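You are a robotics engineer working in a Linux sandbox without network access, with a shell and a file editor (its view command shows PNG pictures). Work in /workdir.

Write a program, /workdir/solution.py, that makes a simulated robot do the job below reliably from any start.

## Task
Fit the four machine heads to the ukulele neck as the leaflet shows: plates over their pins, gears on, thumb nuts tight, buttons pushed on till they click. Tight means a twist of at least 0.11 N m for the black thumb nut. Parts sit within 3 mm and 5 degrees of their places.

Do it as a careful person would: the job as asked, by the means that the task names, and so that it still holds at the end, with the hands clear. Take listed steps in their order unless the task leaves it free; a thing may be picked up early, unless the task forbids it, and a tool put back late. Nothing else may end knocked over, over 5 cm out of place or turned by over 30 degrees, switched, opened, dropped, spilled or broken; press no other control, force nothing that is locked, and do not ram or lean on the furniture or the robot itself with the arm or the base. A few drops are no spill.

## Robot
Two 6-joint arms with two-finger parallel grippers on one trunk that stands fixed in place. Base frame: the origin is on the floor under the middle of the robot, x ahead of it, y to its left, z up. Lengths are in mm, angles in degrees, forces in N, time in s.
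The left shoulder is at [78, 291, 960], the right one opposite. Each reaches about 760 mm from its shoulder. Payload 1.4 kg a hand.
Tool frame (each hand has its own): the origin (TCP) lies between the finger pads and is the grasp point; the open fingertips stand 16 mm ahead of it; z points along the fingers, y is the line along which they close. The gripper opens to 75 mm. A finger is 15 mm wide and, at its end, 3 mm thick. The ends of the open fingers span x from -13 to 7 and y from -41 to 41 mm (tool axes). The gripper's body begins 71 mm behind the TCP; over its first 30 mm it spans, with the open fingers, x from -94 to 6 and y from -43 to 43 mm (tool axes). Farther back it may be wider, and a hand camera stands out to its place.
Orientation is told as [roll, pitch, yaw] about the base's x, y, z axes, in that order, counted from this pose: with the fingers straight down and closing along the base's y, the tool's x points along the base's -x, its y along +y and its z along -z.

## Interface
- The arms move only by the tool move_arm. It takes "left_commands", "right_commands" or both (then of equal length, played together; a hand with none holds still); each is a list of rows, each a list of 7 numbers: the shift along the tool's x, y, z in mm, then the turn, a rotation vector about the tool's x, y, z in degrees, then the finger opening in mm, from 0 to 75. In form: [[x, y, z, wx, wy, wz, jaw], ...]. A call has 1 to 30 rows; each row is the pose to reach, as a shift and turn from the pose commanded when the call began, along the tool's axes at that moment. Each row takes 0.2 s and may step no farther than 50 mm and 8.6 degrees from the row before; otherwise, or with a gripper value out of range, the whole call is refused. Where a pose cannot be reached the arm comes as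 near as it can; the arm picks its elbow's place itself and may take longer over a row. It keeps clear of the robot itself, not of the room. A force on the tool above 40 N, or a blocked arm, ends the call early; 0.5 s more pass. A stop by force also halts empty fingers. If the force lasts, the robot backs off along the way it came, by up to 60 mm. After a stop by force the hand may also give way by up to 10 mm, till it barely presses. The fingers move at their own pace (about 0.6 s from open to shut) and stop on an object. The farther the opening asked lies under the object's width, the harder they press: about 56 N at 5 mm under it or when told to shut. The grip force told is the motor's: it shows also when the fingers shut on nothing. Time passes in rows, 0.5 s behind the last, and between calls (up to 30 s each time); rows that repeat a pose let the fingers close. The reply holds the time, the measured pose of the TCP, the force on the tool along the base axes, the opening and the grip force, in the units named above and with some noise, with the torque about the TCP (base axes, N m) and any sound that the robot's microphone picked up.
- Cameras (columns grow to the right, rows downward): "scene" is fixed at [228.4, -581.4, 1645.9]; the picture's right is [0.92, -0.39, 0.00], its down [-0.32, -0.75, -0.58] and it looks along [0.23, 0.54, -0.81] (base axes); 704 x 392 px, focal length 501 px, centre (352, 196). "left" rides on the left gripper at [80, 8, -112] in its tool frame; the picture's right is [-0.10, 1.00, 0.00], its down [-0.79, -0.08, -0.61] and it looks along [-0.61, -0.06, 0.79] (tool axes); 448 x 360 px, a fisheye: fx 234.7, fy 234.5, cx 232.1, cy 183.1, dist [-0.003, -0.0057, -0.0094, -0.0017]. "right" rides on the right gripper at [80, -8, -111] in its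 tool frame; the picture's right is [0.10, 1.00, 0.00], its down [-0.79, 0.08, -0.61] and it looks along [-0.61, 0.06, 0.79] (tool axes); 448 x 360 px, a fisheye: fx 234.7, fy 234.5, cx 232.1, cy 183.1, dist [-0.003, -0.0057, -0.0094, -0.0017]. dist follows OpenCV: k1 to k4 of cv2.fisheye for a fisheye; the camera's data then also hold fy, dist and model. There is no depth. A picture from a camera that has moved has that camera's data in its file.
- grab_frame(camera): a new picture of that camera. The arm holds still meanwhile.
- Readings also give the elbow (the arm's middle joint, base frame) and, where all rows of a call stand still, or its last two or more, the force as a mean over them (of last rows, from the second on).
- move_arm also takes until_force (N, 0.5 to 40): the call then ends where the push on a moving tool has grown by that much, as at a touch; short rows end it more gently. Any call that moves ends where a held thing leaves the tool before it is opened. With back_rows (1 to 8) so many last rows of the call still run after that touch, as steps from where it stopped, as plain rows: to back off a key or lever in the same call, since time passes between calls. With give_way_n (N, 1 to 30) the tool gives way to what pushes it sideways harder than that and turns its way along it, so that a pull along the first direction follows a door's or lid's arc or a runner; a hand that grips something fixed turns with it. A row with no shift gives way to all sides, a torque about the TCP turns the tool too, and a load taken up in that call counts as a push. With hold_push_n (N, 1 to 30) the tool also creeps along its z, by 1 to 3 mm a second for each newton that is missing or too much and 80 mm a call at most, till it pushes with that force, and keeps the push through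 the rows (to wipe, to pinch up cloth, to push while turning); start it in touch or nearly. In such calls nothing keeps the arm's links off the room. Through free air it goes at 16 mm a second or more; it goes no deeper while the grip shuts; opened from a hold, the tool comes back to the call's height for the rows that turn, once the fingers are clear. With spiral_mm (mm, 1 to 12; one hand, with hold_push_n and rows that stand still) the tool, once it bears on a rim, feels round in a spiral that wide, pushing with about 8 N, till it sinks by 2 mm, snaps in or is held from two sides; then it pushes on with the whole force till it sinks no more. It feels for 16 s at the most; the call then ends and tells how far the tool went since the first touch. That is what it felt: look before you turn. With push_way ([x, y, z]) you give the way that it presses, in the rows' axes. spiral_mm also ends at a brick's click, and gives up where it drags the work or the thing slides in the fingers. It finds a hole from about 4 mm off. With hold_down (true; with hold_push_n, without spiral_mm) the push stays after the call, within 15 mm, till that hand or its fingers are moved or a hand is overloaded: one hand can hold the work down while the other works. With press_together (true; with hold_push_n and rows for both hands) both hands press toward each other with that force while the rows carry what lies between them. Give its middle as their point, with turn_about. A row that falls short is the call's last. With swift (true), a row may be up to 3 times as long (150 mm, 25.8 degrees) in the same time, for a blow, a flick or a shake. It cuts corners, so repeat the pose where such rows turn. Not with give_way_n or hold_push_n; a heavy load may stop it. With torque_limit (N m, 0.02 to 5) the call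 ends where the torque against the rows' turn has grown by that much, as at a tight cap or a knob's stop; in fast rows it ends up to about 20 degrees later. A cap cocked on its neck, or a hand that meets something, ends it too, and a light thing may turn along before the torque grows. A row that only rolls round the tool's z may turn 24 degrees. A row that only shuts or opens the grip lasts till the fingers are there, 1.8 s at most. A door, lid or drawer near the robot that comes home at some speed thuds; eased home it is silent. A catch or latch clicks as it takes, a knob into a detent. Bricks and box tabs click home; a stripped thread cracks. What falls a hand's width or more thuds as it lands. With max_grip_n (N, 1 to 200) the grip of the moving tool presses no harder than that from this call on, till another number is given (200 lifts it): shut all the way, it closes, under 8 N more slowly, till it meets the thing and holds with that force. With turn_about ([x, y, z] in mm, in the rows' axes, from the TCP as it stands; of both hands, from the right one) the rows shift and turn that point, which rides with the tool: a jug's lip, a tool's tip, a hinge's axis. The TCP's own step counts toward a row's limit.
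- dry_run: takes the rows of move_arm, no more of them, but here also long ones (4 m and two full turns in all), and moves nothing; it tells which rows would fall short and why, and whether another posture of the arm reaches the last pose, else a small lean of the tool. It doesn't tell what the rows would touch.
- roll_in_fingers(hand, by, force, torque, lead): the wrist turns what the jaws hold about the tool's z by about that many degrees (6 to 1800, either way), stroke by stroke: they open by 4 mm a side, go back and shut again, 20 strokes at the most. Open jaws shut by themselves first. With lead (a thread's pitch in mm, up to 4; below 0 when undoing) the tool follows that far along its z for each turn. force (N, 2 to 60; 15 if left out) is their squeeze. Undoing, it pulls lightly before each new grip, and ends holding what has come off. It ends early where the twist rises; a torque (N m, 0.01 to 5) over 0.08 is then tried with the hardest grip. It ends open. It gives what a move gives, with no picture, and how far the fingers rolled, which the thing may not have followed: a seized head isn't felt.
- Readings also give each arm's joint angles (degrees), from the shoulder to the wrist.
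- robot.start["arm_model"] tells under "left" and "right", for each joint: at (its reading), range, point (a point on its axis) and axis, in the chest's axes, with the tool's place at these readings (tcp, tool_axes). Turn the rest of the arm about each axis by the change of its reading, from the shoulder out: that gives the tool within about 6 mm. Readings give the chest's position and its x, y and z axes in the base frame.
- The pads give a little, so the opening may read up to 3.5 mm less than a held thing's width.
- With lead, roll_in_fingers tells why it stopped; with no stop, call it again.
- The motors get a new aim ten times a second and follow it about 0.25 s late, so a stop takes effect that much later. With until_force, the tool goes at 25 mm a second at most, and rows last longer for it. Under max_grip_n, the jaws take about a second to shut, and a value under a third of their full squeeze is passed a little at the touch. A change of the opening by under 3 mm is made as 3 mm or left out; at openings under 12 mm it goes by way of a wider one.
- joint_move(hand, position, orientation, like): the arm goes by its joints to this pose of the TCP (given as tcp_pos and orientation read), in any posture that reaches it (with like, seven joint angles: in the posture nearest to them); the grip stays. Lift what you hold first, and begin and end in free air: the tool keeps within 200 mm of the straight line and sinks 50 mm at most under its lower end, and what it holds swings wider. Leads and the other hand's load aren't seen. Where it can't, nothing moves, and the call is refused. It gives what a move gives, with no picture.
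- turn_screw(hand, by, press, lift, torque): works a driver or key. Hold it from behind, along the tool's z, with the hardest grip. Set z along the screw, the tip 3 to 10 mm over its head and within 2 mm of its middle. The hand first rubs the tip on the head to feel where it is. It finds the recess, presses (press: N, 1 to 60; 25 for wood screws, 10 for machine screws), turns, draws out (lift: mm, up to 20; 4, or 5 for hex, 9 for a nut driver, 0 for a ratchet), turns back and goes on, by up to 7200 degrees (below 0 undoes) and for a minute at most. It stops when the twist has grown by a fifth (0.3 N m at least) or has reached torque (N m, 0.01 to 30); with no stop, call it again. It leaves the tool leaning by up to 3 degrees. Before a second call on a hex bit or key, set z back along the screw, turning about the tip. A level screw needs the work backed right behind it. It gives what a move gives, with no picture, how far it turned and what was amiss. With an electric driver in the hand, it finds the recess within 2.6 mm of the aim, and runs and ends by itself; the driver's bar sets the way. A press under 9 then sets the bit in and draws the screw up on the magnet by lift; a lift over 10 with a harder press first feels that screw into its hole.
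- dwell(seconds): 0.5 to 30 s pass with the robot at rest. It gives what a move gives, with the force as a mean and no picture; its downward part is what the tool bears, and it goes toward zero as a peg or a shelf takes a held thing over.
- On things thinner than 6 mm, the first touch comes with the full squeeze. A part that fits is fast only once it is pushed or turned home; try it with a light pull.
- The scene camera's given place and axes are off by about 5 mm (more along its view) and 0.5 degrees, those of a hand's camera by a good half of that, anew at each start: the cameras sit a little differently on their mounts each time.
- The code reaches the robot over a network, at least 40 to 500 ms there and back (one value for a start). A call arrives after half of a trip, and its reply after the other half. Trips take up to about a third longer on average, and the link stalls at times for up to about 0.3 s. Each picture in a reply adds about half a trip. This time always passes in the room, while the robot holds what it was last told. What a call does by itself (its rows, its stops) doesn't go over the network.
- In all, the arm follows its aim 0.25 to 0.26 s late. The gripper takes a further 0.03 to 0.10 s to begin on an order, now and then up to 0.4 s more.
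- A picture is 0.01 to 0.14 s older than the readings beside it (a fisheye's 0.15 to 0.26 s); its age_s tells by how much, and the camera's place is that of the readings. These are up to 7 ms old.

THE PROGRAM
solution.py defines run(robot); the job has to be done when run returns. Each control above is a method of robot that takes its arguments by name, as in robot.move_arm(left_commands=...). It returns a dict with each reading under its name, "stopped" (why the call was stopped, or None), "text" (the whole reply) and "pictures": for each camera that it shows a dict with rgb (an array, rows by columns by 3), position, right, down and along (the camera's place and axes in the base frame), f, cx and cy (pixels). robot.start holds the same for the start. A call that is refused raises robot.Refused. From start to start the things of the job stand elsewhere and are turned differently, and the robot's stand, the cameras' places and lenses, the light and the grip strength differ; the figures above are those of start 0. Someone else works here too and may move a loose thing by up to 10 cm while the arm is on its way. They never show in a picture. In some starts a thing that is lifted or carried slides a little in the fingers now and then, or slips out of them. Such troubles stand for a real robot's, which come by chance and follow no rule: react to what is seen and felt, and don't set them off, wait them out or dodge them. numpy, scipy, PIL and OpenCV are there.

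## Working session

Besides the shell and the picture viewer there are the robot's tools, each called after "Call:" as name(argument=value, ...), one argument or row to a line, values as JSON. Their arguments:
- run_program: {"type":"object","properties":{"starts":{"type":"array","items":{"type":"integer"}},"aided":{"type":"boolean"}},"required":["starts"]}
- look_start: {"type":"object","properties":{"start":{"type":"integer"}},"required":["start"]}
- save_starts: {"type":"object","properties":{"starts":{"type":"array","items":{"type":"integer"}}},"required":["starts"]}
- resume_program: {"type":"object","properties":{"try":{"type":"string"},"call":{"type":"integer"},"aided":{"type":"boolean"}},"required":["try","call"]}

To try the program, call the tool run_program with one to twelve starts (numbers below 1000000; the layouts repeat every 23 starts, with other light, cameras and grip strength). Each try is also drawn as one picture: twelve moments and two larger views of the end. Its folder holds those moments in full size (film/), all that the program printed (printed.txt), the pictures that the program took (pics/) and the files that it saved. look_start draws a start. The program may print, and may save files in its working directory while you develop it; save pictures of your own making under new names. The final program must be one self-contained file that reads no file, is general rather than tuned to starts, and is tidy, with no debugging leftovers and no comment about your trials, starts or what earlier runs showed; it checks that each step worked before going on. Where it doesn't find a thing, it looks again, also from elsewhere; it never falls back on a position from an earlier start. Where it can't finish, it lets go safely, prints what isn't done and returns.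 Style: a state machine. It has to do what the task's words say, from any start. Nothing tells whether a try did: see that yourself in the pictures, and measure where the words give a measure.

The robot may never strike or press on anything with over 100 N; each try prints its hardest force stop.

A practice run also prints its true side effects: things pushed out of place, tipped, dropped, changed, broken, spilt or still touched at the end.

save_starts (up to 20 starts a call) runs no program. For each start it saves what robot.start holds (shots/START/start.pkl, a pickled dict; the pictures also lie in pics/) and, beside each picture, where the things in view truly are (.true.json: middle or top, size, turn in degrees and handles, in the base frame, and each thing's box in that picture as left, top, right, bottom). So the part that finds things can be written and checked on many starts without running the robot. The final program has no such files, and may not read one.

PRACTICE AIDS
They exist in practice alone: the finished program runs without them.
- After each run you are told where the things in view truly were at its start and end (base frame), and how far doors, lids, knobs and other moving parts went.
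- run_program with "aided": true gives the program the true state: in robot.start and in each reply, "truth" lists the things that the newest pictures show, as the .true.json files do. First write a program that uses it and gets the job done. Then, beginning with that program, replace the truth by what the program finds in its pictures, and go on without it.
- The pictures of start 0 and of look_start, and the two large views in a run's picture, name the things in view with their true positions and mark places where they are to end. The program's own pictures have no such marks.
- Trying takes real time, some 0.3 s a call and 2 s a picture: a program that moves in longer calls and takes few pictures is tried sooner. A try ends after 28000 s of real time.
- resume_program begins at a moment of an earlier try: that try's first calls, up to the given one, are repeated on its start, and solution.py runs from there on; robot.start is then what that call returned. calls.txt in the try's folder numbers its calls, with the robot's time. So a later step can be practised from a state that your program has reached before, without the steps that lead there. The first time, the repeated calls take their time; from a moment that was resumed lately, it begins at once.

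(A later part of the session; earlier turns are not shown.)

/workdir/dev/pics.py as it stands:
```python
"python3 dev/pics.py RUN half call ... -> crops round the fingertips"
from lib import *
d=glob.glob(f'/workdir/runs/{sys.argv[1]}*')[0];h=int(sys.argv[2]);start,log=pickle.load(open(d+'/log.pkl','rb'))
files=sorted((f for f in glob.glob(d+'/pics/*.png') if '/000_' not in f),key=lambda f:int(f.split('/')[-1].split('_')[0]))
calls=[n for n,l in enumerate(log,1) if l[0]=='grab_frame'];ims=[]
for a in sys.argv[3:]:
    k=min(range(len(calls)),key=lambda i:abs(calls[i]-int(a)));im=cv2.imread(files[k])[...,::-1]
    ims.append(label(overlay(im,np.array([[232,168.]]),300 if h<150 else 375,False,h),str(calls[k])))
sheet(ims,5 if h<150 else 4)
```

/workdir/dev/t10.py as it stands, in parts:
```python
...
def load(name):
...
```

```bash
cd /workdir && cat dev/src/80_grasp.py dev/src/82_slide.py
```

```text
# ------------------------------------------------------------------------------------- grasps

@dataclass(frozen=True)
class Kind:
    """How a kind of part is held, and where it ends in the frame of its seat."""
    name: str
    pinch: tuple  # where the pads take it, and the height of their lowest corner
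    top: tuple  # where a fingertip can slide it
    width: float
    opening: float
    is_round: bool
    home: tuple
    entry: tuple  # from its home to where the fitting begins
    leeway: tuple = ()  # how far aside, high and turned it may seem when it sits well
    threaded: float = 0  # a height over its home at which its hole is surely round the post
    rest: float = 0  # how high over its home it comes to rest

    @property
    def turns(self):
        """The headings, told from its x axis, from which the fingers can take it."""
        return np.arange(0, 360, 15.0 if self.is_round else 180.0)


KINDS = {
    "plate": Kind("machine head plate", (0, SHAFT_Y, PLATE_THICKNESS), (0, 5, PLATE_THICKNESS), 8, 18, False,
                  (0, 0, 0), (0, 0, 22), (2.5, 2, 4.5), 13),
    "gear": Kind("brass gear", (0, 0, 2), (0, 0, 8), 24, 38, True,
                 (0, 0, PLATE_THICKNESS), (0, 0, 20), (2.5, 4.5, 6), 11),
    "nut": Kind("thumb nut", (0, 0, 2), (0, 0, 10), 18, 32, True,
                (0, 0, PLATE_THICKNESS + 8), (0, 0, 11), (2.5, 2, 6), 6, 6.2),
    "button": Kind("tuning button", (-1, 0, 0), (0, 0, 9), 27.5, 41, False,
                   (-43.5, SHAFT_Y, SHAFT_Z - 4.5), (-15, 0, 0)),
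}
TIPPED_KINDS = {"gear": replace(KINDS["gear"], pinch=(0, 0, 9), top=(0, 0, 24.4), is_round=False),
                "nut": replace(KINDS["nut"], pinch=(0, 0, 6), top=(0, 0, 18.2), is_round=False)}
TILTS = np.arange(-30, 46, 5.0)
HEADINGS = np.arange(0, 360, 15.0)
HOVER = 35


def traits(part):
    return (TIPPED_KINDS if part.is_tipped else KINDS)[part.kind]


def top_of(part):
    return carry(part.pose, traits(part).top)


def grip_pose(place, heading, tilt):
    """The hand with its pads over a place and their lowest corner at its height."""
    pinch = np.stack(np.broadcast_arrays(np.interp(tilt, (0, 45), (-0.8, 2)), 0, 12), -1)
    pose = hand_pose(place, heading, tilt, pinch)
    pose[..., 2, 3] += np.asarray(place)[..., 2] - carry(pose, TOES)[..., 2].min(-1)
    return pose


def canted_pose(place, heading, tilt, cant, beyond):
    """Like grip_pose, with one finger lower than the other and the pads some way beyond the place."""
    shift = np.stack(np.broadcast_arrays(beyond, 0, 0.15 * np.abs(cant)), -1)
    return frame(place) @ spin(2, heading) @ frame(shift) @ spin(0, cant) @ grip_pose((0, 0, 0), 0, tilt)


@dataclass
class Grasp:
    """An arm, with the hand's heading told from the part's x axis, its tilt and its opening, and more for tight corners."""
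    arm: Arm
    turn: float
    tilt: float
    opening: float
    cant: float = 0
    beyond: float = 0

    def pose(self, part):
        return canted_pose(carry(part.pose, traits(part).pinch), yaw_of(part.pose) + self.turn, self.tilt, self.cant, self.beyond)


def awkwardness(shop, arm, ways, opening, skip=None, coming=(), least=1):
    """What speaks against each way, a list of the hand's poses; infinite where it leaves less than the least room.

    A way is dearer if it begins much like one that has failed."""
    q = arm.model.joints_for(np.array(ways))
    spare = arm.linkage.spare(q).min(0)
    cost = np.full(spare.shape, np.inf)
    fit = spare > 4.5
    if fit.any():
        room = shop.clearance(arm, q[:, fit], opening, skip, True, coming).min(0)
        tightness = 20 / np.clip(room, 1, 15) + 3 * np.maximum(1 - room, 0)
        cost[fit] = np.where(room > least, tightness + 20 / np.minimum(spare[fit] - 3, 25), np.inf)
    for miss in shop.misses:
        near = np.linalg.norm(ways[0][..., :3, 3] - miss[:3, 3], axis=-1) < 20
        cost += 7 * near * ((ways[0][..., :3, :3] * miss[:3, :3]).sum((-1, -2)) > 1 + 2 * np.cos(np.radians(28)))
    return cost


def grasp_costs(shop, part, poses, entry=(0, 0, 0), finished=False):
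    """The costs of holding a part at these poses, over arm, pose, turn and tilt.

    They can be told for the neck as it is, or as finished as it may be when the part's turn comes."""
    kind, coming = traits(part), ("plate", part.kind) * finished
    hands = grip_pose(carry(poses, kind.pinch)[:, None, None], (yaw_of(poses)[:, None] + kind.turns)[..., None], TILTS)
    taste = np.abs(TILTS - 8) / 12
    if poses[:, 2, 3].min(initial=np.inf) < shop.neck.pose[2, 3] - 20:
        ways = [hands, raised(hands, HOVER), raised(hands, NECK_HEIGHT + SHAFT_Z)]
        taste = taste + np.where(shop.is_roofed(part, poses, coming), np.inf, 0)[:, None, None]
    else:
        before = frame(poses[:, :3, :3] @ np.array(entry, float))[:, None, None] @ hands
        ways = [hands, raised(before, HOVER if entry[2] == 0 else 10)] + [before] * bool(entry[0])
        taste = taste + 2.5 * sum(shop.crowding(hands, gap, part) for gap in (kind.width, kind.opening - 3))
    return np.array([awkwardness(shop, arm, ways, kind.opening, part, coming) + taste for arm in shop.arms])


def taking_costs(shop, part, finished=False):
    """Like grasp_costs where the part lies, and dearer where something would hide it from the camera."""
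    kind, costs = traits(part), grasp_costs(shop, part, part.pose[None], finished=finished)
    hands = grip_pose(carry(part.pose, kind.pinch), (yaw_of(part.pose) + kind.turns)[:, None], TILTS)
    eyes, top = (raised(hands, 25) @ shop.arms[0].model.mount)[..., None, :3, 3], top_of(part)
    rays = top + (eyes - top) * np.linspace(0.15, 0.7, 8)[:, None]
    return costs + 10 * (np.minimum(shop.distances(rays), shop.from_neck(rays)).min(-1) < 3)


def free_spots(shop, part):
    """Bare places on the bench, well apart, where a part can be set down."""
    heights = shop.heights
    room = heights.spread(heights.bare).ravel()
    for other in shop.parts:
        if other is not part and other.parent is shop.bench:
            room = np.minimum(room, np.linalg.norm(heights.cells - other.middle[:2], axis=1) - other.shape.radius)
    room = np.minimum(room, shop.beside_neck(np.c_[heights.cells, np.zeros(len(room))]) - 15)
    reach = np.array([np.linalg.norm(heights.cells - arm.linkage.foot[:2], axis=1) for arm in shop.arms])
    merit = np.minimum(room, part.shape.radius + 25) - 0.08 * np.abs(reach - 390).min(0) - 0.03 * reach.max(0)
    merit[room < part.shape.radius + 6] = -np.inf
    spots = []
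    while len(spots) < 10 and np.isfinite(merit.max()):
        spots.append(heights.cells[merit.argmax()])
        merit[np.linalg.norm(heights.cells - spots[-1], axis=1) < 55] = -np.inf
    return np.array(spots).reshape(-1, 2)


def spot_poses(shop, part, spots, options):
    """The part's poses for options of (the spot's number, yaw)."""
    centres = np.c_[spots[options[:, 0].astype(int)], np.full(len(options), shop.bench.pose[2, 3])]
    return frame(centres) @ spin(2, options[:, 1]) @ flat(*-part.shape.middle[:2])


@dataclass
class Plan:
    """How to take a part, and the level pose to bring it to: its home, a stop on the bench, or None for any bare spot."""
    grasp: Grasp
    goal: np.ndarray
    direct: bool
    cost: float
    taking: float


def plan_move(shop, part, home, whim=0, stops=True, aside=False, fitting=None):
    """The cheapest grasp that gets a part home, if need be by setting it down and taking it anew.

    A whim varies the choice, so that what has failed isn't tried in just the same way. A part that
    is moved aside goes only as far as a stop that the finished neck will leave free. For one that
    is to serve as a tool, fitting tells what speaks against each hold."""
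    kind = traits(part)

    def by_hold(costs):
        """A round part is held alike from every heading."""
        return costs.min(2, keepdims=True) if kind.is_round else costs

    taking = taking_costs(shop, part)
    taking += whim * shop.random.uniform(0, 1, taking.shape)
    if fitting is None:
        fitting = grasp_costs(shop, part, home[None], kind.entry)
    goals, ending, onward = home[None], fitting, np.array([np.inf if aside else 0])
    if stops and np.isfinite(taking.min()) and (taking + by_hold(fitting) + onward).min() > 16:
        spots = free_spots(shop, part)
        poses = spot_poses(shop, part, spots, grid(np.arange(len(spots)), [0] if kind.is_round else HEADINGS))
        resting = grasp_costs(shop, part, poses, finished=aside)
        holds, rest = by_hold(resting), np.minimum(by_hold(fitting), 50 if aside else np.inf)
        for _ in range(2):
            after = (holds + rest).min((0, 2, 3)) + 4
            rest = np.minimum(rest, (holds + after[:, None, None]).min(1, keepdims=True, initial=np.inf))
        goals, ending, onward = np.concatenate([goals, poses]), np.concatenate([fitting, resting], 1), np.append(onward, after)
    total = taking + by_hold(ending) + onward[:, None, None]
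    side, goal, turn, tilt = np.unravel_index(total.argmin(), total.shape)
    swivel = kind.turns[ending[side, goal, :, tilt].argmin()] - kind.turns[turn] if kind.is_round else 0
    grasp = Grasp(shop.arms[side], kind.turns[turn], TILTS[tilt], kind.opening)
    first = taking[side, 0, turn, tilt] if np.isfinite(total.min()) else taking.min()
    return Plan(grasp, goals[goal] @ spin(2, swivel), goal == 0, total.min(), first)


def bites(part, hands):
    """For each pose of a hand, how far both pads reach to either side of a round part's middle, below its top."""
    outline = [(x, z) for z, back in ((17.6, -4), (15.5, -5), (13, -7.5), (10, -10.5), (7, -13.5)) for x in np.linspace(back, 6.7, 5)]
    reaches = []
    for y in np.array((-0.5, 0.5)) * traits(part).width:
        pad = carry(hands, np.insert(outline, 1, y, axis=1)) - top_of(part)
        along = (pad * unit(np.cross(hands[:, :3, 1], DOWN))[:, None]).sum(-1)
        reaches += [np.where(pad[..., 2] < -1, way * along, -9).max(1) for way in (-1, 1)]
    return np.min(reaches, axis=0)


def plan_nip(shop, part, whim):
    """The best way to take a round part out of a corner with the edges of the pads. The fingers may graze."""
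    kind, nips = traits(part), []
    options = grid(np.arange(0, 360, 7.5), np.arange(-30, 53, 2), span(10, 5), np.arange(-4.5, 5, 1.5))
    hands = canted_pose(carry(part.pose, kind.pinch), yaw_of(part.pose) + options[:, 0], *options.T[1:])
    bite = bites(part, hands)
    taste = np.abs(options[:, 1] - 8) / 12 + (options[:, 2] / 6) ** 2 + 2 * np.maximum(4 - bite, 0) ** 2 + 4
    options, hands, taste = options[bite > 1], hands[bite > 1], taste[bite > 1] + whim * shop.random.uniform(0, 1, (bite > 1).sum())
    for arm in shop.arms:
        costs = awkwardness(shop, arm, [hands, raised(hands, 15), raised(hands, HOVER)], kind.width + 10, part, least=-2) + taste
        turn, tilt, cant, beyond = options[costs.argmin()]
        nips.append(Plan(Grasp(arm, turn, tilt, kind.width + 10, cant, beyond), None, False, costs.min(), costs.min()))
    return min(nips, key=lambda nip: nip.cost)


# --------------------------------------------------------------- sliding parts out of corners


@dataclass
class Slide:
    """An arm's pose with a fingertip on a part's top, that point of the tool, where it presses, and the way to go."""
    arm: Arm = None
    hand: np.ndarray = None
    toe: np.ndarray = None
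    aside: np.ndarray = None
    shift: np.ndarray = None
    cost: float = np.inf


def pokes(arm, part, aside):
    """The shut hand in all manner of attitudes with its lowest point on a part, those points, and what speaks against each.

    A gear is drawn by a corner that dips into its hole, a nut by a level edge that hooks over its rim."""
    place, options = top_of(part) + aside, grid(np.arange(-50, 71, 4), span(45, 9), span(108, 18))
    hands = spin(2, bearing(place - arm.linkage.foot)) @ spin(1, 180 - options[:, 0]) @ spin(0, options[:, 1]) @ spin(2, options[:, 2])
    heights = carry(hands, SHUT_TOES)[..., 2]
    heights -= heights.min(1, keepdims=True)
    toes, sharpness = np.exp(-heights) @ SHUT_TOES / np.exp(-heights).sum(1, keepdims=True), np.sort(heights)[:, 1]
    if aside[2]:
        taste = 10 * np.linalg.norm(hands[:, :2, 2] - 0.75 * unit(aside[:2]), axis=1) + sharpness
    else:
        taste = (180 - lean_of(hands)) / 15 + 3 * np.maximum(3 - sharpness, 0) * (part.kind == "gear")
    return frame(place) @ hands @ frame(-toes), toes, taste


def toeholds(part, shifts):
    """Where a fingertip may press, told from the middle of a part's top, and what speaks against it for each shift.

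    A nut does not follow a fingertip on its top: it is raked by its far rim. On a gear, the fingertip
    is best set down beyond the hole, so that it slips in on its way."""
    if part.shape is SHAPES["nut"]:
        ways = np.pad(circle(1, len(HEADINGS)), ((0, 0), (0, 1)))
        return [(2 * DOWN - 12 * way, np.where(unit(shifts) @ way > 0.99, 20, np.inf)) for way in ways]
    asides = np.pad(circle(6.3, 8), ((1, 0), (0, 1)))
    pull = unit(shifts) * (part.shape is SHAPES["gear"])
    return [(aside, np.linalg.norm(aside) * (5 if part.is_tipped else 0.6) + pull @ aside) for aside in asides]


def ways_out(shop, part):
    """Shifts along the bench by which a part meets nothing and ends on bare wood, and the costs of taking it there."""
    lengths = np.arange(10, 301, 10)
    shifts = np.pad(circle(1, len(HEADINGS)), ((0, 0), (0, 1)))[:, None] * lengths[:, None]
    points = np.pad(shifts, ((0, 0), (1, 0), (0, 0)))[:, :, None] + carry(part.pose, part.shape.dots)
    local = carry(inverse(shop.neck.pose), points)
    room = np.minimum(shop.distances(points), box_distance(local[..., :2], *CRADLE))
    room = np.minimum(room, shop.from_parts(points, [part] + [other for other in shop.parts if other.trust < 0.4])).min(-1)
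    free = np.cumprod(room[:, 1:] > np.minimum(room[:, :1] - 1, 5), axis=1) > 0
    free &= shop.heights.at(shop.heights.spread(shop.heights.bare), part.middle + shifts) > part.shape.radius
    free &= np.isin(lengths, (30, 50, 70, 100, 130, 160, 200, 250, 300))
    shifts, room = shifts[free], room[:, 1:][free]
    if not len(shifts):
        return shifts, np.zeros(0)
    taking = [grasp_costs(shop, part, frame(shifts * share) @ part.pose, finished=True).min((0, 2, 3)) for share in (0.8, 1)]
    costs = np.max(taking, axis=0) + np.linalg.norm(shifts, axis=1) / 25 + np.maximum(14 - room, 0) / 2
    in_two_stages = (costs + np.linalg.norm(shifts[:, None] - shifts, axis=-1) / 8).min(1) + 25
    return shifts, np.minimum(costs, in_two_stages)


def plan_slide(shop, part):
    """The best way to slide a part, with a fingertip on its top, to where a hand can take it."""
    def hindrance(arm, ways):
        return awkwardness(shop, arm, ways + [raised(ways[-1], 22)], 0, part, least=-1)

    (shifts, onward), best = ways_out(shop, part), Slide()
    if not len(shifts):
        return best
    options = sorted(((aside, onward + cost) for aside, cost in toeholds(part, shifts)), key=lambda option: option[1].min())
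    for (aside, after), arm in itertools.product(options, shop.arms):
        if not after.min() + 5 < best.cost:
            break
        hands, toes, taste = pokes(arm, part, aside)
        first = hindrance(arm, [hands]) + taste
        kept = np.argsort(first)[:min(np.isfinite(first).sum(), 40)]
        for number in np.argsort(after)[:20]:
            if len(kept) and first.min() + 2 + after[number] < best.cost:
                ways = [frame(shifts[number] * share) @ hands[kept] for share in np.linspace(0, 1, 6)]
                cost = hindrance(arm, ways) + first[kept] + after[number]
                if cost.min() < best.cost:
                    best = Slide(arm, hands[kept[cost.argmin()]], toes[kept[cost.argmin()]], aside, shifts[number], cost.min())
    return best


def plan_fetch(shop, part, home, aside):
    """How to take a part, or else how to slide it to where it can be taken.

    What few views show is carved out too wide, so as a last resort the hand may come nearer to it."""
    for shop.heights.excess in (0, 7, 14, 21) if part.trust > LIKELY else [0]:
        plan = plan_move(shop, part, home, int(part.balks), aside=aside or part.is_tipped)
        if plan.taking > 18 and shop.on_bench(part) and traits(part).is_round:
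            plan = min(plan, plan_nip(shop, part, int(part.balks)), key=lambda plan: plan.taking)
        if plan.taking > 25 and shop.on_bench(part):
            way_out = plan_slide(shop, part)
            plan = way_out if way_out.cost < plan.taking + 5 else plan
        if np.isfinite(plan.cost):
            break
    note("excess", shop.heights.excess) if shop.heights.excess else 0  # dev
    shop.heights.excess = 0
    return plan


def drag(shop, part, plan, shift):
    """Put the fingertip on the part and draw it along."""
    arm, place = plan.arm, top_of(part) + plan.aside
    hand = frame(place - carry(plan.hand, plan.toe)) @ plan.hand
    for height in (8, 3):
        arm.glide(raised(hand, height), plan.toe)
    arm.glide(hand, plan.toe, 3 * DOWN)
    toe = carry(inverse(part.pose) @ arm.pose, plan.toe)
    note("poke", toe, plan.aside, arm.force)  # dev
    missed = toe[2] < traits(part).top[2] - 6 and not plan.aside[2]
    if not missed:
        place, shares = carry(arm.pose, plan.toe), np.linspace(0, 1, int(np.linalg.norm(shift) / 5) + 2)
        q = arm.model.joints_for(frame(np.outer(shares, shift)) @ hand)
        arm.play([row + arm.strain(row, plan.toe, 3.5 * DOWN + 1.2 * unit(shift)) for row in q])
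        moved = (carry(arm.pose, plan.toe) - place) * (1, 1, 0)
        note("slid", moved, shift, arm.force)  # dev
        lay(shop, part, frame(moved) @ part.pose, 2)
        arm.move([arm.model.q])
    arm.lift(22)
    if missed:
        raise Missing(f"the fingertip finds no {KINDS[part.kind].name}")


def slide(shop, part, plan):
    """Slide a part in strides, looking after each whether it has come along."""
    goal, stride, shape = part.middle + plan.shift, 20 if part.kind == "nut" else 70, part.shape
    for _ in range(int(np.linalg.norm(plan.shift) / stride) + 3):
        left = (goal - part.middle) * (1, 1, 0)
        if np.linalg.norm(left) < 10 or part.shape is not shape or unit(left) @ unit(plan.shift) < 0.7:
            break
        drag(shop, part, plan, unit(left) * min(np.linalg.norm(left), stride))
        view, part.is_shy = shop.look(plan.arm), False
        if (plan.aside[2] or shop.shows(view, part)) and not confirm(shop, view, part, 3):
            raise Missing(f"the {KINDS[part.kind].name} has not come along")


def sweeps(shop, part):
    """A plate's ways, from above to above, on which its shaft's end sweeps a part out, and what speaks against each."""
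    shifts, onward = ways_out(shop, part)
    if not np.isfinite(onward.min(initial=np.inf)):
        raise Trouble(f"there is no way out for the {KINDS[part.kind].name}")
    numbers, sides, pitches = grid(np.argsort(onward)[:4], (-90, 90), np.arange(10, 46, 5)).T
    shifts, onward = shifts[numbers.astype(int)], onward[numbers.astype(int)]
    facing = flat(*part.middle[:2], shop.bench.pose[2, 3] + 2) @ spin(2, bearing(shifts) + sides)
    plates = facing @ flat(-8, 0) @ spin(1, -pitches) @ frame(-SHAFT_TIP)
    out, back = 10 * facing[:, :3, 0], -(part.shape.radius + 7) * unit(shifts)
    stops = [back + out - 45 * DOWN, back + out, *np.linspace(back, back + shifts + 6 * unit(shifts), 6)]
    ways = frame(np.array(stops + [stop + shifts for stop in stops[1::-1]])) @ plates
    dots = carry(ways, SHAPES["plate"].dots)
    room = np.minimum(shop.distances(dots), shop.from_parts(dots, [part])).min((0, 2))
    room = np.minimum(room, shop.beside_neck(dots[[0, -1]]).min((0, 2)))
    return ways, onward + np.where(room > -2, (6 - np.minimum(room, 6)) ** 2 / 3, np.inf) + pitches / 8


def plan_rake(shop, part):
    """How to take a loose plate so that it can sweep a part out, and which one."""
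    (ways, costs), kind = sweeps(shop, part), KINDS["plate"]
    hands = ways[:, None, None] @ grip_pose(kind.pinch, kind.turns[:, None], TILTS)[:, :, None]
    using = np.array([awkwardness(shop, arm, hands, kind.width, part, least=-1) + costs for arm in shop.arms]).min(-1)
    plans = [(plan_move(shop, plate, plate.pose, int(plate.balks), fitting=using[:, None]), plate) for plate in shop.loose(["plate"], LIKELY)]
    plans = [(plan, plate) for plan, plate in plans if np.isfinite(plan.cost)]
    if not plans:
        raise Trouble(f"nothing gets at the {KINDS[part.kind].name}")
    return min(plans, key=lambda pair: pair[0].cost)


def sweep(shop, arm, part):
    """Sweep a part out from under the headstock's edge with the shaft of the held plate."""
    ways, costs = sweeps(shop, part)
    costs += awkwardness(shop, arm, hand_for(arm, ways), KINDS["plate"].width, part, least=-2)
    if not np.isfinite(costs.min()):
        raise Trouble(f"the plate's shaft does not get at the {KINDS[part.kind].name}")
    way = ways[:, costs.argmin()]
    shop.travel(arm, hand_for(arm, way[0]))
    check_hold(shop, arm)
    hands, point = hand_for(arm, way), carry(arm.held.seen_from(arm.model), SHAFT_TIP)
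    for hand in hands[1:3]:
        arm.glide(hand, point, step=5)
        note("sweep at", twist_of(inverse(hand) @ arm.pose), arm.force)  # dev
    rows = arm.between(arm.model.joints_for(hands[3:-2]), 5)
    arm.play(arm.rocked([row + arm.strain(row, point, DOWN) for row in rows], point))
    note("swept to", twist_of(inverse(hands[-3]) @ arm.pose), arm.force)  # dev
    arm.move(arm.model.joints_for(hands[-2:]), step=8)
    lay(shop, part, way[-1] @ inverse(way[0]) @ part.pose, 2)


def wanted_room(shop, button, homes, most):
    """How far the leaflet should go back for a hand to bring the buttons to their homes."""
    local, costs = shop.leaflet.local, []
    for distance in np.unique(np.clip((0, 20, 32, 42), 0, max(most, 0))):
        shop.leaflet.local = local @ flat(distance, 0)
        cost = grasp_costs(shop, button, homes, KINDS["button"].entry).min((0, 2, 3)).max()
        costs.append((min(cost, 60) + 6 * (distance > 0) + distance / 10, distance))
    shop.leaflet.local = local
    return min(costs)[1]


def plan_push(shop, distance):
    """The arm and its pose with the shut fingers on the leaflet, as squarely on its middle as may be."""
    options, way = grid(span(40, 20), (70, 100, 130), span(60, 15), (25, 38, 50)), shop.leaflet.pose[:3, 0]
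    places = carry(shop.leaflet.pose @ spin(1, 30), np.c_[np.zeros(len(options)), options[:, :2]])
    hands = hand_pose(places, bearing(way) + options[:, 2], options[:, 3])
    costs = []
    for arm in shop.arms:
        q = arm.model.joints_for(frame(np.outer((-25, distance + 25), way))[:, None] @ hands)
        spare, room = arm.linkage.spare(q).min(0), shop.clearance(arm, q[0], 0)
        taste = (np.abs(options - (0, 100, 0, 38)) / (10, 30, 20, 12)).sum(1)
        costs.append(np.where((spare > 3) & (room > 15), taste + 20 / np.clip(spare, 3, 25), np.inf))
    if not np.isfinite(np.min(costs)):
        raise Trouble("no hand gets at the leaflet")
    side, option = np.unravel_index(np.argmin(costs), np.shape(costs))
    note("PUSH AT", side, options[option], distance)  # dev
    return shop.arms[side], hands[option]


def push_leaflet(shop, arm, hand, distance):
    """Push the leaflet back a little."""
    leaflet = shop.leaflet
    place, way = carry(hand, TIP), leaflet.pose[:3, 0]
    before = frame(-20 * way - 15 * DOWN) @ hand
    shop.park(shop.other(arm))
    shop.travel(arm, before, 0)
    shop.look(arm)
    for depth in np.arange(-10, distance + 25, 5):
        arm.glide(frame(depth * way) @ hand)
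        moved = (carry(arm.pose, TIP) - place) @ way
        note("LEAF", depth, moved, arm.force)  # dev
        if moved > distance - 4 or np.linalg.norm(arm.force) > 9:
            break
    leaflet.put(shop.bench, leaflet.seen_from(shop.bench) @ flat(max(moved, 0), 0), [3, 3, 0, 0, 0, 1.5])
    arm.glide(before, step=8)
    shop.measure(shop.look(arm), leaflet, 0.4)
    note("LEAFLET", twist_of(leaflet.seen_from(shop.neck)))  # dev
```

```bash
cd /workdir && cat dev/src/30_kinematics.py dev/src/60_arm.py; python3 - <<'E'
import pickle,numpy as np
s,L=pickle.load(open('runs/037_start44/log.pkl','rb'))
for n in (57,58,59,60,61,63,65,66,826,827,847,848,893,894):
    name,k,r=L[n-1]
    if 'right_force' in r: print(n,name,r['right_tcp_pos'],r['right_orientation'],r['right_force'],r['right_wrist_torque'],r['right_joint angles'],r['right_elbow'])
    else: print(n,name)
E
```

```text
# ---------------------------------------------------------------------------------- kinematics

JOINTS = [0, 1, 3, 4, 5, 6]


class Linkage:
    """One arm's kinematics as its motors see it, for any number of postures at once."""

    def __init__(self, start, side):
        model = start["arm_model"][side]
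        at, axes = np.array(model["at"])[JOINTS], np.array(model["axis"])[JOINTS]
        base, shoulder, elbow, wrist, bend, _ = np.array(model["point"])[JOINTS]
        centre = bend + axes[4] * ((wrist - bend) @ axes[4])
        self.limits = np.array(model["range"], float)[JOINTS]
        self.limits[0] = np.sort(self.limits[0] * np.sign(axes[0, 2]))
        self.foot = np.array([*base[:2], shoulder[2] + start["chest position"][2]])
        self.offset = np.linalg.norm((shoulder - base)[:2])
        self.upper, self.fore = np.linalg.norm(elbow - shoulder), np.linalg.norm(wrist - elbow)
        self.crook = np.degrees(np.arccos((wrist - elbow)[2] / self.fore)) - at[1] - at[2]
        self.limits[2, 0] = 8 - self.crook
        self.drop = np.linalg.norm(centre - wrist)
        self.tool = np.array(model["tool_axes"]) @ (model["tcp"] - centre)

    def links(self, q):
        """The frames at the elbow, the wrist and the TCP."""
        q = np.moveaxis(np.asarray(q, float), -1, 0)
        elbow = frame(self.foot) @ spin(2, q[0]) @ flat(self.offset, 0) @ spin(1, q[1]) @ flat(0, 0, self.upper)
        wrist = elbow @ spin(1, q[2] + self.crook) @ flat(0, 0, self.fore) @ spin(1, q[3] - self.crook)
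        return elbow, wrist, wrist @ flat(0, 0, self.drop) @ spin(0, q[4] - 90) @ spin(2, q[5]) @ frame(self.tool)

    def pose(self, q):
        return self.links(q)[-1]

    def joints(self, pose):
        """The posture for a pose; out of reach, the elbow's angle falls below its straight value."""
        centre = carry(pose, -self.tool) - self.foot
        swing = bearing(centre)
        local = spin(2, -swing) @ pose
        pitch = np.arctan2(local[..., 0, 2], local[..., 2, 2]) % (2 * np.pi)
        bend = -np.degrees(np.arcsin(np.clip(local[..., 1, 2], -1, 1)))
        roll = np.degrees(np.arctan2(local[..., 1, 0], local[..., 1, 1]))
        out = np.hypot(centre[..., 0], centre[..., 1]) - self.offset - self.drop * np.sin(pitch)
        up = centre[..., 2] - self.drop * np.cos(pitch)
        cosine = (out ** 2 + up ** 2 - self.upper ** 2 - self.fore ** 2) / (2 * self.upper * self.fore)
        knee = np.arccos(np.clip(cosine, -1, 1))
        lift = np.arctan2(out, up) - np.arctan2(self.fore * np.sin(knee), self.upper + self.fore * np.cos(knee))
        lift, knee = np.degrees(lift), np.degrees(knee) - self.crook - 100 * np.maximum(cosine - 1, 0)
        return np.stack([swing, lift, knee, np.degrees(pitch) - lift - knee, bend + 90, roll], -1)

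    def spare(self, q):
        """How many degrees lie between a posture and the nearest end of a joint's use."""
        return np.minimum(q - self.limits[:, 0], self.limits[:, 1] - q).min(-1)

    def jacobian(self, q, point=(0, 0, 0)):
        """Motion of a point of the tool (mm) and turn (degrees) in base axes, per degree of each joint."""
        poses = self.pose(q + np.vstack([np.zeros(6), 0.01 * np.eye(6)])) @ frame(point)
        moves = twist_of(inverse(poses[0]) @ poses[1:]) / 0.01
        return np.vstack([poses[0, :3, :3] @ moves[:, :3].T, poses[0, :3, :3] @ moves[:, 3:].T])

    def leverage(self, q):
        """How far the hand's weight hangs out from each joint, in units of 300 mm."""
        elbow, wrist, tool = self.links(q)
        weight = carry(tool, (-self.tool[0], 0, -110))
        out = np.stack([np.cos(np.radians(q[..., 0])), np.sin(np.radians(q[..., 0])), 0 * q[..., 0]], -1)
        levers = [((weight - origin) * out).sum(-1) for origin in (self.foot, elbow[..., :3, 3], wrist[..., :3, 3])]
        sideways = -100 * np.sin(np.radians(q[..., 4] - 90))
        return np.stack([0 * sideways, *levers, sideways, 0 * sideways], -1) / 300


# -------------------------------------------------------------------------------------- motion

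class Trouble(Exception):
    """A step did not go as meant."""


class Arm:
    """Sends one arm along joint postures and keeps track of the pose it was last told."""

    STEP_MM, STEP_DEGREES = 36, 6
    STIFFNESS = np.array([80, 80, 80, 10, 10, 10])  # N m per radian

    def __init__(self, robot, belief, side):
        self.robot, self.side = robot, side
        self.model = ArmModel(belief, robot.start, side)
        self.linkage = self.model.linkage
        self.reply = robot.start
        self.aim, self.settled = self.model.read, 0
        self.jaw = min(self.gap, 75)
        self.held = self.hold = None

    @property
    def gap(self):
        return self.reply[self.side + "_finger_gap"]

    @property
    def force(self):
        return np.array(self.reply.get(self.side + "_mean force", self.reply[self.side + "_force"]))

    @property
    def torque(self):
        return np.array(self.reply[self.side + "_wrist_torque"])

    @property
    def pose(self):
        return self.model.pose

    @property
    def aimed_joints(self):
        return self.linkage.joints(self.aim)

    def send(self, postures, jaws=None, **options):
        """Play one row per posture. Returns why the robot ended early, if it did."""
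        poses = self.linkage.pose(np.clip(postures, self.linkage.limits[:, 0] + 1, self.linkage.limits[:, 1] - 1))
        jaws = np.broadcast_to(self.jaw if jaws is None else jaws, len(poses))
        while len(poses):
            twists = twist_of(inverse(self.aim) @ poses[:30])
            steps = np.linalg.norm(np.diff(twists, axis=0, prepend=0).reshape(-1, 2, 3), axis=2)
            allowed = (steps < np.array([49, 8.5]) * (1 + 2 * options.get("swift", 0))).all(1)
            count = int(np.cumprod(allowed & (np.linalg.norm(twists[:, 3:], axis=1) < 175)).sum())
            if count == 0:
                poses, jaws = np.r_[[self.aim @ twisted(twists[0] / 2)], poses], np.r_[jaws[0], jaws]
                continue
            rows = np.c_[twists[:count], np.clip(jaws[:count], 0, 75)].tolist()
            try:
                self.reply = self.robot.move_arm(**{self.side + "_commands": rows}, **options)
            except self.robot.Refused as refusal:
                return str(refusal)
            ended = self.reply["stopped"] or next((key for key in self.reply if "out of reach" in key), None)
            self.aim, self.jaw = read_pose(self.reply, self.side) if ended else poses[count - 1], jaws[count - 1]
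            self.model.note(self.reply, self.aim)
            if ended:
                self.settled = 0
                return ended
            poses, jaws = poses[count:], jaws[count:]
        return None

    def between(self, postures, step=STEP_MM):
        """Rows from the present aim through these postures."""
        rows = [self.aimed_joints]
        for goal in postures:
            if self.linkage.spare(goal) < -1:
                raise Trouble(f"the {self.side} arm does not reach there")
            poses = self.linkage.pose(np.linspace(rows[-1], goal, 13))
            twists = twist_of(inverse(poses[:-1]) @ poses[1:]) * 12
            need = max(np.linalg.norm(twists[:, :3], axis=1).max() / step,
                       np.linalg.norm(twists[:, 3:], axis=1).max() / self.STEP_DEGREES)
            rows += list(np.linspace(rows[-1], goal, int(need) + 2)[1:])
        return rows[1:]

    def strain(self, q, point, force, torque=(0, 0, 0)):
        """How far beyond a posture to aim for a point of the tool to exert a force and a torque (N m)."""
        load = np.r_[np.degrees(force) / 1000, torque] @ self.linkage.jacobian(q, point)
        return np.degrees(load / self.STIFFNESS) * (1 + self.model.BENDING)

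    def rocked(self, rows, point=TIP, count=9):
        """The rows with a rocking about a point of the tool that dies away at the last of them.

        It moves every joint beyond its friction, which so leaves the joints where they are aimed."""
        slope = self.linkage.jacobian(rows[0], point)
        turn = np.r_[0, 0, 0, carry(spin(2, rows[-1][0]), (0.95, 0.85, 0.5))]
        swing = np.linalg.solve(slope.T @ slope + 0.01 * np.eye(6), slope.T @ turn)
        rows = list(rows) + [rows[-1]] * count
        return [row + swing * min(left / count, 1) * (-1) ** left for left, row in zip(range(len(rows))[::-1], rows)]

    def play(self, rows, jaws=None, **options):
        ended = self.send(rows, jaws, **options)
        if ended:
            raise Trouble(f"the {self.side} arm ended early: {ended}")

    def move(self, postures, jaw=None, settle=False, step=STEP_MM):
        """Go through free air."""
        rows = self.between(postures, step)
        self.play(rows + (self.rocked(rows[-1:]) if settle else []), jaw)
        if settle:
            self.settled += 1
            self.aim = self.aim @ twisted(twist_of(inverse(self.aim) @ self.model.read) / min(self.settled, 10))

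    def glide(self, goal, point=TIP, force=(0, 0, 0), torque=(0, 0, 0), step=3):
        """Go a short way to a true pose and press there with a point of the tool."""
        q = self.model.joints_for(goal)
        rows = self.between([q], step)
        if np.any(force) or np.any(torque):
            rows += list(q + np.outer((0, 0, 0.3, 0.6, 1), self.strain(q, point, force, torque)))
        self.play(self.rocked(rows, point))

    def within_reach(self, pose):
        """The pose, leaned toward or away from the shoulder as little as the joints need."""
        tip, leans = carry(pose, TIP), span(24, 2)
        pivot = flat(*tip, bearing(tip - self.linkage.foot))
        poses = pivot @ spin(1, leans) @ inverse(pivot) @ pose
        return poses[np.argmax(np.minimum(self.linkage.spare(self.model.joints_for(poses)), 2) - np.abs(leans) / 100)]

    def lift(self, height, step=6):
        self.glide(self.within_reach(raised(self.pose, height)), step=step)

    def coax(self, goal, point, press, drag, lean, captive):
        """Work a hole over the peg on whose end its rim has caught.

        One side of the rim leans ahead, dips past the end and is drawn against the peg's flank. That
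        centres the hole, which is then righted. A captive hole is first pushed to the other side."""
        marks = [(0, 0, 0, 0.5), (4, 1, -0.8, 1)] if captive else [(0, 1, 0, 0), (3, 1, 0, 1)]
        marks = np.array(marks + [(10, 1, 1, 1), (12, 1, 1, 1), (17, 0, 0.5, 1), (19, 0, 0, 1)])
        leans, drags, presses = (np.interp(np.arange(20), marks[:, 0], column) for column in marks.T[1:])
        q = self.model.joints_for(leaned(goal, point, press, drag, lean * leans))
        q += [self.strain(row, point, a * drag + b * press) for row, a, b in zip(q, drags, presses)]
        self.play(self.rocked(self.between(q[:1], 6) + list(q[1:]), point))

    def set_jaw(self, *openings):
        self.play([self.aimed_joints] * len(openings), openings)
57 grab_frame
58 move_arm [493.0, -119.6, 800.1] [-4.3, -45.9, 38.2] [-1.0, 0.5, -0.3] [-0.02, -0.04, -0.01] [20.8, 31.5, 0.0, 119.9, -16.8, 81.8, -12.1] [206.9, -244.1, 1185.1]
59 move_arm [493.0, -119.6, 800.0] [-4.3, -45.9, 38.2] [-0.5, 0.1, 0.9] [0.0, -0.02, 0.02] [20.8, 31.5, 0.0, 119.9, -16.8, 81.8, -12.1] [208.0, -244.0, 1184.9]
60 move_arm [490.7, -119.7, 815.3] [-4.2, -45.3, 38.1] [0.0, 0.0, 0.9] [-0.02, -0.01, -0.02] [21.0, 28.7, 0.0, 119.2, -12.8, 82.0, -12.1] [197.0, -247.0, 1191.2]
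61 move_arm [493.9, -117.5, 801.4] [-4.4, -46.2, 38.1] [-2.3, -2.1, 4.3] [-0.03, -0.07, -0.03] [21.1, 31.5, 0.0, 119.7, -17.1, 82.1, -11.8] [206.8, -242.8, 1185.0]
63 move_arm [494.1, -118.7, 799.1] [-5.0, -47.9, 38.4] [-17.1, -6.4, 19.3] [-0.3, -0.31, -0.3] [21.0, 31.7, 0.0, 121.7, -21.0, 82.1, -11.7] [208.0, -243.1, 1185.0]
65 move_arm [494.1, -118.9, 801.3] [-5.0, -47.9, 38.4] [-2.4, 0.2, 2.7] [-0.07, -0.02, -0.06] [20.9, 31.3, 0.0, 121.6, -20.5, 82.0, -11.7] [206.9, -244.2, 1186.1]
66 move_arm [494.1, -118.8, 801.4] [-5.0, -48.0, 38.4] [-1.8, -0.8, 3.4] [-0.05, -0.02, -0.08] [20.9, 31.3, 0.0, 121.6, -20.6, 81.9, -11.7] [206.9, -244.2, 1186.1]
826 grab_frame
827 move_arm [492.6, -123.8, 807.3] [0.4, -57.9, 65.9] [0.0, -0.2, 0.1] [-0.01, 0.0, 0.02] [10.1, 35.4, 0.0, 116.1, -13.0, 45.3, -38.3] [230.1, -270.1, 1175.1]
847 grab_frame
848 move_arm [486.1, -118.7, 795.2] [12.3, -47.2, -3.0] [-1.9, -1.1, 4.2] [0.06, -0.03, 0.09] [24.2, 31.1, 0.0, 124.5, -23.6, 97.9, 18.2] [203.0, -236.1, 1186.1]
893 grab_frame
894 move_arm [494.1, -123.5, 808.8] [0.5, -57.7, 65.3] [-0.4, 0.2, -1.0] [-0.04, 0.0, 0.0] [10.2, 35.3, 0.0, 115.7, -12.7, 45.8, -37.7] [230.1, -269.0, 1176.1]
```

```bash
cd /workdir && time SOL=037_start44 python3 dev/t31.py 037_start44 63 right; python3 dev/pics.py 037_start44 0 62 64 826 847; sed -n 1,60p dev/src/20_shapes.py
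```

```text
approach: the right arm ended early: stopped in row 12 (right hand): the force on the tool passed its limit at 40 N (the readings are from after the stop); the commanded pose is now the measured one
replay: end 63
60 move_arm [490.7, -119.7, 815.3] [0.0, 0.0, 0.9] [-0.02, -0.01, -0.02] None
61 move_arm [493.9, -117.5, 801.4] [-2.3, -2.1, 4.3] [-0.03, -0.07, -0.03] None
63 move_arm [494.1, -118.7, 799.1] [-17.1, -6.4, 19.3] [-0.3, -0.31, -0.3] None
pose [ 488.56 -119.34  796.88] bench 738.689268532496 neck [540.07 -39.62 788.51] 0.23360963698954162
[[-0.58 -0.49  0.64]
 [-0.34  0.87  0.36]
 [-0.74 -0.01 -0.68]]
heights 132.5 [  86.    0. -119.   24.] [ 362. -191.  814.]
heights 191.5 [  30.    0. -140.   12.] [ 381. -180.  869.]
heights 234.1 [ -44.    0. -170.   40.] [ 405. -165.  944.]
heights 235.0 [-10. -30. -86.  17.] [ 454. -173.  863.]
neck 0.4 [ -3.   -17.45  15.     1.5 ] [ 509. -128.  789.]
neck 3.8 [-3.   17.45 15.    1.5 ] [491. -98. 789.]
neck 5.3 [  5.5  -17.45  15.     1.5 ] [ 504. -131.  783.]
neck 8.8 [ 5.5  17.45 15.    1.5 ] [ 486. -101.  783.]
dist 132.5 [  86.    0. -119.   24.] [ 362. -191.  814.]
dist 136.0 [ -3.   -17.45  15.     1.5 ] [ 509. -128.  789.]
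dist 137.2 [  5.5  -17.45  15.     1.5 ] [ 504. -131.  783.]
dist 145.8 [-16.   -18.45   0.     3.  ] [ 507. -130.  809.]


# -------------------------------------------------------------------------------------- shapes

class Solid:
    """A convex lump. Its material says what its outline looks like; None only hides things."""

    def __init__(self, corners, material):
        hull = ConvexHull(corners)
        self.corners, self.material, self.planes = corners, material, hull.equations
        self.middle = corners.mean(0)
        face, k = np.nonzero(hull.neighbors > np.arange(len(hull.simplices))[:, None])
        self.faces = face, hull.neighbors[face, k]
        self.starts = corners[hull.simplices[face, (k + 1) % 3]]
        self.runs = corners[hull.simplices[face, (k + 2) % 3]] - self.starts

    def outline(self, eye, step):
        """Points on the outline as the eye sees it, and their outward normals."""
        facing = self.planes @ np.append(eye, 1) > 0
        rim = facing[self.faces[0]] != facing[self.faces[1]]
        starts, runs = self.starts[rim], self.runs[rim]
        lengths = np.linalg.norm(runs, axis=1)
        ends = np.cumsum(lengths)
        along = np.arange(step / 2, lengths.sum(), step)
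        edge = np.searchsorted(ends, along)
        points = starts[edge] + runs[edge] * (1 - (ends[edge] - along) / lengths[edge])[:, None]
        normals = unit(np.cross(runs[edge], points - eye))
        return points, normals * np.sign(((points - self.middle) * normals).sum(1))[:, None]

    def depth(self, points):
        """How deep points lie inside; below zero outside."""
        return -(points @ self.planes[:, :3].T + self.planes[:, 3]).max(-1)

    def entry(self, eye, points, margin=0.0):
        """Where the rays to the points enter, as a share of the way; infinite if they miss."""
        rates = (points - eye) @ self.planes[:, :3].T
        shares = (margin - self.planes @ np.append(eye, 1)) / np.where(rates == 0, 1e-9, rates)
        first = np.where(rates < 0, shares, -9).max(1)
        last = np.where(rates >= 0, shares, 9).min(1)
        return np.where((first < last) & (last > 0), first, np.inf)


class Shape:
    """Solids, with round holes (x, y, radius) through the first, and bulk that has no clear edges."""

    def __init__(self, solids, holes=(), bulk=()):
        self.solids, self.holes, self.body = solids, holes, [*solids, *bulk]
        self.corners = np.vstack([solid.corners for solid in self.body])
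        self.middle = (self.corners.min(0) + self.corners.max(0)) / 2
        self.radius = np.linalg.norm(self.corners - self.middle, axis=1).max()

    def dots(self):
        """Points all over the shape, a few millimetres apart."""
        points = np.vstack([solid.starts + share * solid.runs for solid in self.body for share in np.linspace(0, 1, 7)])
        points = points[np.argsort(-np.linalg.norm(points - self.middle, axis=1))]
        return points[np.unique(np.round(points / 8), axis=0, return_index=True)[1]]

    def outline(self, eye, step):
        pieces = [(solid, *solid.outline(eye, step)) for solid in self.solids if solid.material]
real	1m23.473s
user	1m19.373s
sys	0m3.196s
```

View /workdir/out/m.png

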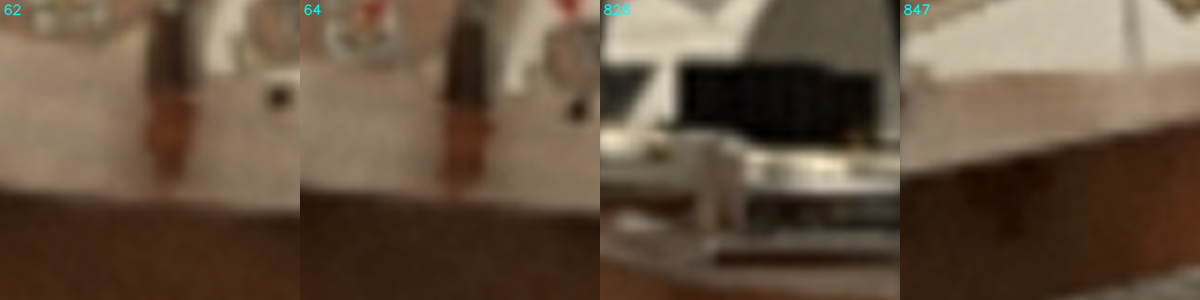

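```bash
cd /workdir && sed -n 60,170p dev/src/20_shapes.py; cat dev/pics.py
```

```text
        pieces = [(solid, *solid.outline(eye, step)) for solid in self.solids if solid.material]
        for x, y, radius in self.holes:
            ring, levels = circle(1, int(7 * radius / step) + 4), self.solids[0].corners[:, 2]
            rim = np.where(ring @ (eye[:2] - (x, y)) < 0, levels.min(), levels.max())
            pieces.append((self.solids[0], np.c_[(x, y) + radius * ring, rim], np.c_[-ring, np.zeros(len(ring))]))
        kept = []
        for solid, points, normals in pieces:
            clear = np.ones(len(points), bool)
            for other in self.solids:
                if other is not solid:
                    limit = np.inf if other.material in (solid.material, None) else 1
                    clear &= other.entry(eye, points + 0.6 * normals, 0.45) >= limit
            kept.append((points[clear], normals[clear], np.full(clear.sum(), solid.material, "U8")))
        return [np.concatenate(column) for column in zip(*kept)]

    def hides(self, eye, points, margin):
        rays = unit(points - eye)
        near = np.linalg.norm(np.cross(rays, self.middle - eye), axis=1) < self.radius + margin
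        hidden = np.zeros(len(points), bool)
        if near.any():
            for solid in self.body:
                hidden[near] |= solid.entry(eye, points[near], margin) < 1
        return hidden


def circle(radius, count=24):
    angles = np.arange(count) * 2 * np.pi / count
    return radius * np.c_[np.cos(angles), np.sin(angles)]


def prism(outline, low, high):
    return np.vstack([np.c_[outline, np.full(len(outline), z)] for z in (low, high)])


def box(xs, ys, zs):
    return grid(xs, ys, zs)


def lathe(profile, x=0.0, y=0.0):
    return np.vstack([np.c_[circle(radius) + (x, y), np.full(24, z)] for radius, z in profile])


def rod(radius, x0, x1, y, z):
    return lathe([(radius, x0), (radius, x1)], y, z)[:, [2, 0, 1]]


def mirrored(half):
    return np.array(half + [(x, -y) for x, y in half], float)


# The neck's frame lies on the headstock between the posts, with y toward the head's end. A part's
# frame lies on its underside. The seats are the plates' frames on the neck, in the leaflet's order.
NECK_HEIGHT = 49.8
SEATS = [flat(-23, 34), flat(-23, -34), flat(23, 34, 0, 180), flat(23, -34, 0, 180)]
DOWN = np.array([0.0, 0.0, -1.0])
TIP = np.array([1.2, 0, 16.3])
TOES = np.array([[6.7, 0, 17.6], [-4, 0, 17.6]])
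SHUT_TOES = np.array([(x, y, 17.6) for x in (6.7, -4) for y in (-2.5, 2.5)])
POST_HEIGHT = 17.8
SHOULDER = 10.1
PIN_Y = 15.7
PLATE_THICKNESS = 2.0
SHAFT_END, SHAFT_Y, SHAFT_Z = SHAFT_TIP = np.array([-39.5, -16.8, 6.4])
HEADSTOCK = mirrored([(90, 0), (80.5, 42.5), (76, 46.5), (-61.5, 43.6), (-93.5, 22.6), (-110, 21)])[:, ::-1]
HEADSTOCK_SIDES = ConvexHull(HEADSTOCK[HEADSTOCK[:, 1] > -100]).equations
BUTTON = mirrored([(13.5, 6.1), (1.8, 13.4), (-1, 13.5), (-8, 12.4), (-11.2, 10.3), (-13, 7), (-13.5, 3)])

NECK = Shape(
    [Solid(prism(HEADSTOCK[HEADSTOCK[:, 1] > -100], -15.7, -1.2), "wood"),
     Solid(box((-23, 23), (-380, -92), (-23, 1)), None)]
    + [Solid(lathe([(3, 10.1), (3, 16.3), (2.2, POST_HEIGHT)], *seat[:2, 3]), "post") for seat in SEATS])
SHEET = carry(spin(1, 30), box((0, 3), (-210, 210), (0, 297)))
LEAFLET = Shape([Solid(SHEET, "paper")], bulk=[Solid(np.vstack([SHEET, box([190], (-210, 210), (0, 3))]), None)])
CRADLE = (-30, -400), (30, 95.5)  # its corners, seen from above
PLATFORM = Shape([Solid(box((-65, 165), (-412, 412), (850, 897)), None)])
SHAPES = {
    "plate": Shape(
        [Solid(box((-15.7, 15.7), (-22.7, 20.8), (0, PLATE_THICKNESS)), "steel"),
         Solid(box((-15.7, -12.7), (-21.6, -12), (0, 12.3)), "steel"),
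         Solid(box((12.7, 15.7), (-21.6, -12), (0, 12.3)), "steel"),
         Solid(rod(4, -12.7, 12.7, SHAFT_Y, SHAFT_Z), "steel"),
         Solid(rod(2.3, SHAFT_END, -15.7, SHAFT_Y, SHAFT_Z), "steel")],
        [(0, 0, 4.8), (0, PIN_Y, 2)]),
    "gear": Shape([Solid(lathe([(12.2, 0), (12.2, 8)]), "brass")]),
    "nut": Shape([Solid(lathe([(9.1, 0), (9.1, 10)]), "black")]),
    "button": Shape([Solid(prism(BUTTON, 8.7, 8.9), "ivory")], bulk=[Solid(prism(BUTTON, 0, 8.9), None)]),
}
# Flanks mirror what is round them. Close up, a gear is told by its top unless it is seen edgewise,
# a lifted button by its silhouette, and a nut on its post by its upper half.
LYING_SHAPES = {"gear": Shape([Solid(lathe([(12, 7.9), (12, 8)]), "face")], [(0, 0, 4.2)])}
LIFTED_SHAPES = {**LYING_SHAPES, "button": Shape([Solid(prism(BUTTON, 0, 8.9), "gloss")])}
SEATED_SHAPES = {**LIFTED_SHAPES, "nut": Shape([Solid(lathe([(9.1, 4), (9.1, 10)]), "black"), Solid(lathe([(9, 0), (9, 4)]), None)])}
TIPPED_SHAPES = {"gear": Shape([Solid(rod(12.2, -4, 4, 0, 12.2), "brass")]), "nut": Shape([Solid(rod(9.1, -5, 5, 0, 9.1), "black")])}
TALL_CAP = Shape([Solid(lathe([(9.1, 0), (9.1, 17)]), "black")])


@functools.cache
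def finger_shape(gap):
    """Both fingers in the tool's frame, from sections of (z, back x, thickness)."""
    pieces = [([(16.3, -4, 3), (7, -13.5, 4.5), (-10, -25.4, 7.35)], "finger"),
              ([(-10, -25.4, 7.35), (-35, -62, 17)], None), ([(-35, -62, 17), (-55, -94, 24), (-75, -94, 30)], None)]
    solids = []
    for way, (sections, material) in itertools.product((-1, 1), pieces):
        corners = [(x, way * (gap / 2 + y), z) for z, back, thickness in sections
                   for x, y in ((6.7, 0), (6.7, thickness), (back, 0), (back, thickness / 2))]
        solids.append(Solid(np.array(corners), material))
    return Shape(solids)
"python3 dev/pics.py RUN half call ... -> crops round the fingertips"
from lib import *
d=glob.glob(f'/workdir/runs/{sys.argv[1]}*')[0];h=int(sys.argv[2]);start,log=pickle.load(open(d+'/log.pkl','rb'))
files=sorted((f for f in glob.glob(d+'/pics/*.png') if '/000_' not in f),key=lambda f:int(f.split('/')[-1].split('_')[0]))
calls=[n for n,l in enumerate(log,1) if l[0]=='grab_frame'];ims=[]
for a in sys.argv[3:]:
    k=min(range(len(calls)),key=lambda i:abs(calls[i]-int(a)));im=cv2.imread(files[k])[...,::-1]
    ims.append(label(overlay(im,np.array([[232,168.]]),300 if h<150 else 375,False,h),str(calls[k])))
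sheet(ims,5 if h<150 else 4)
```

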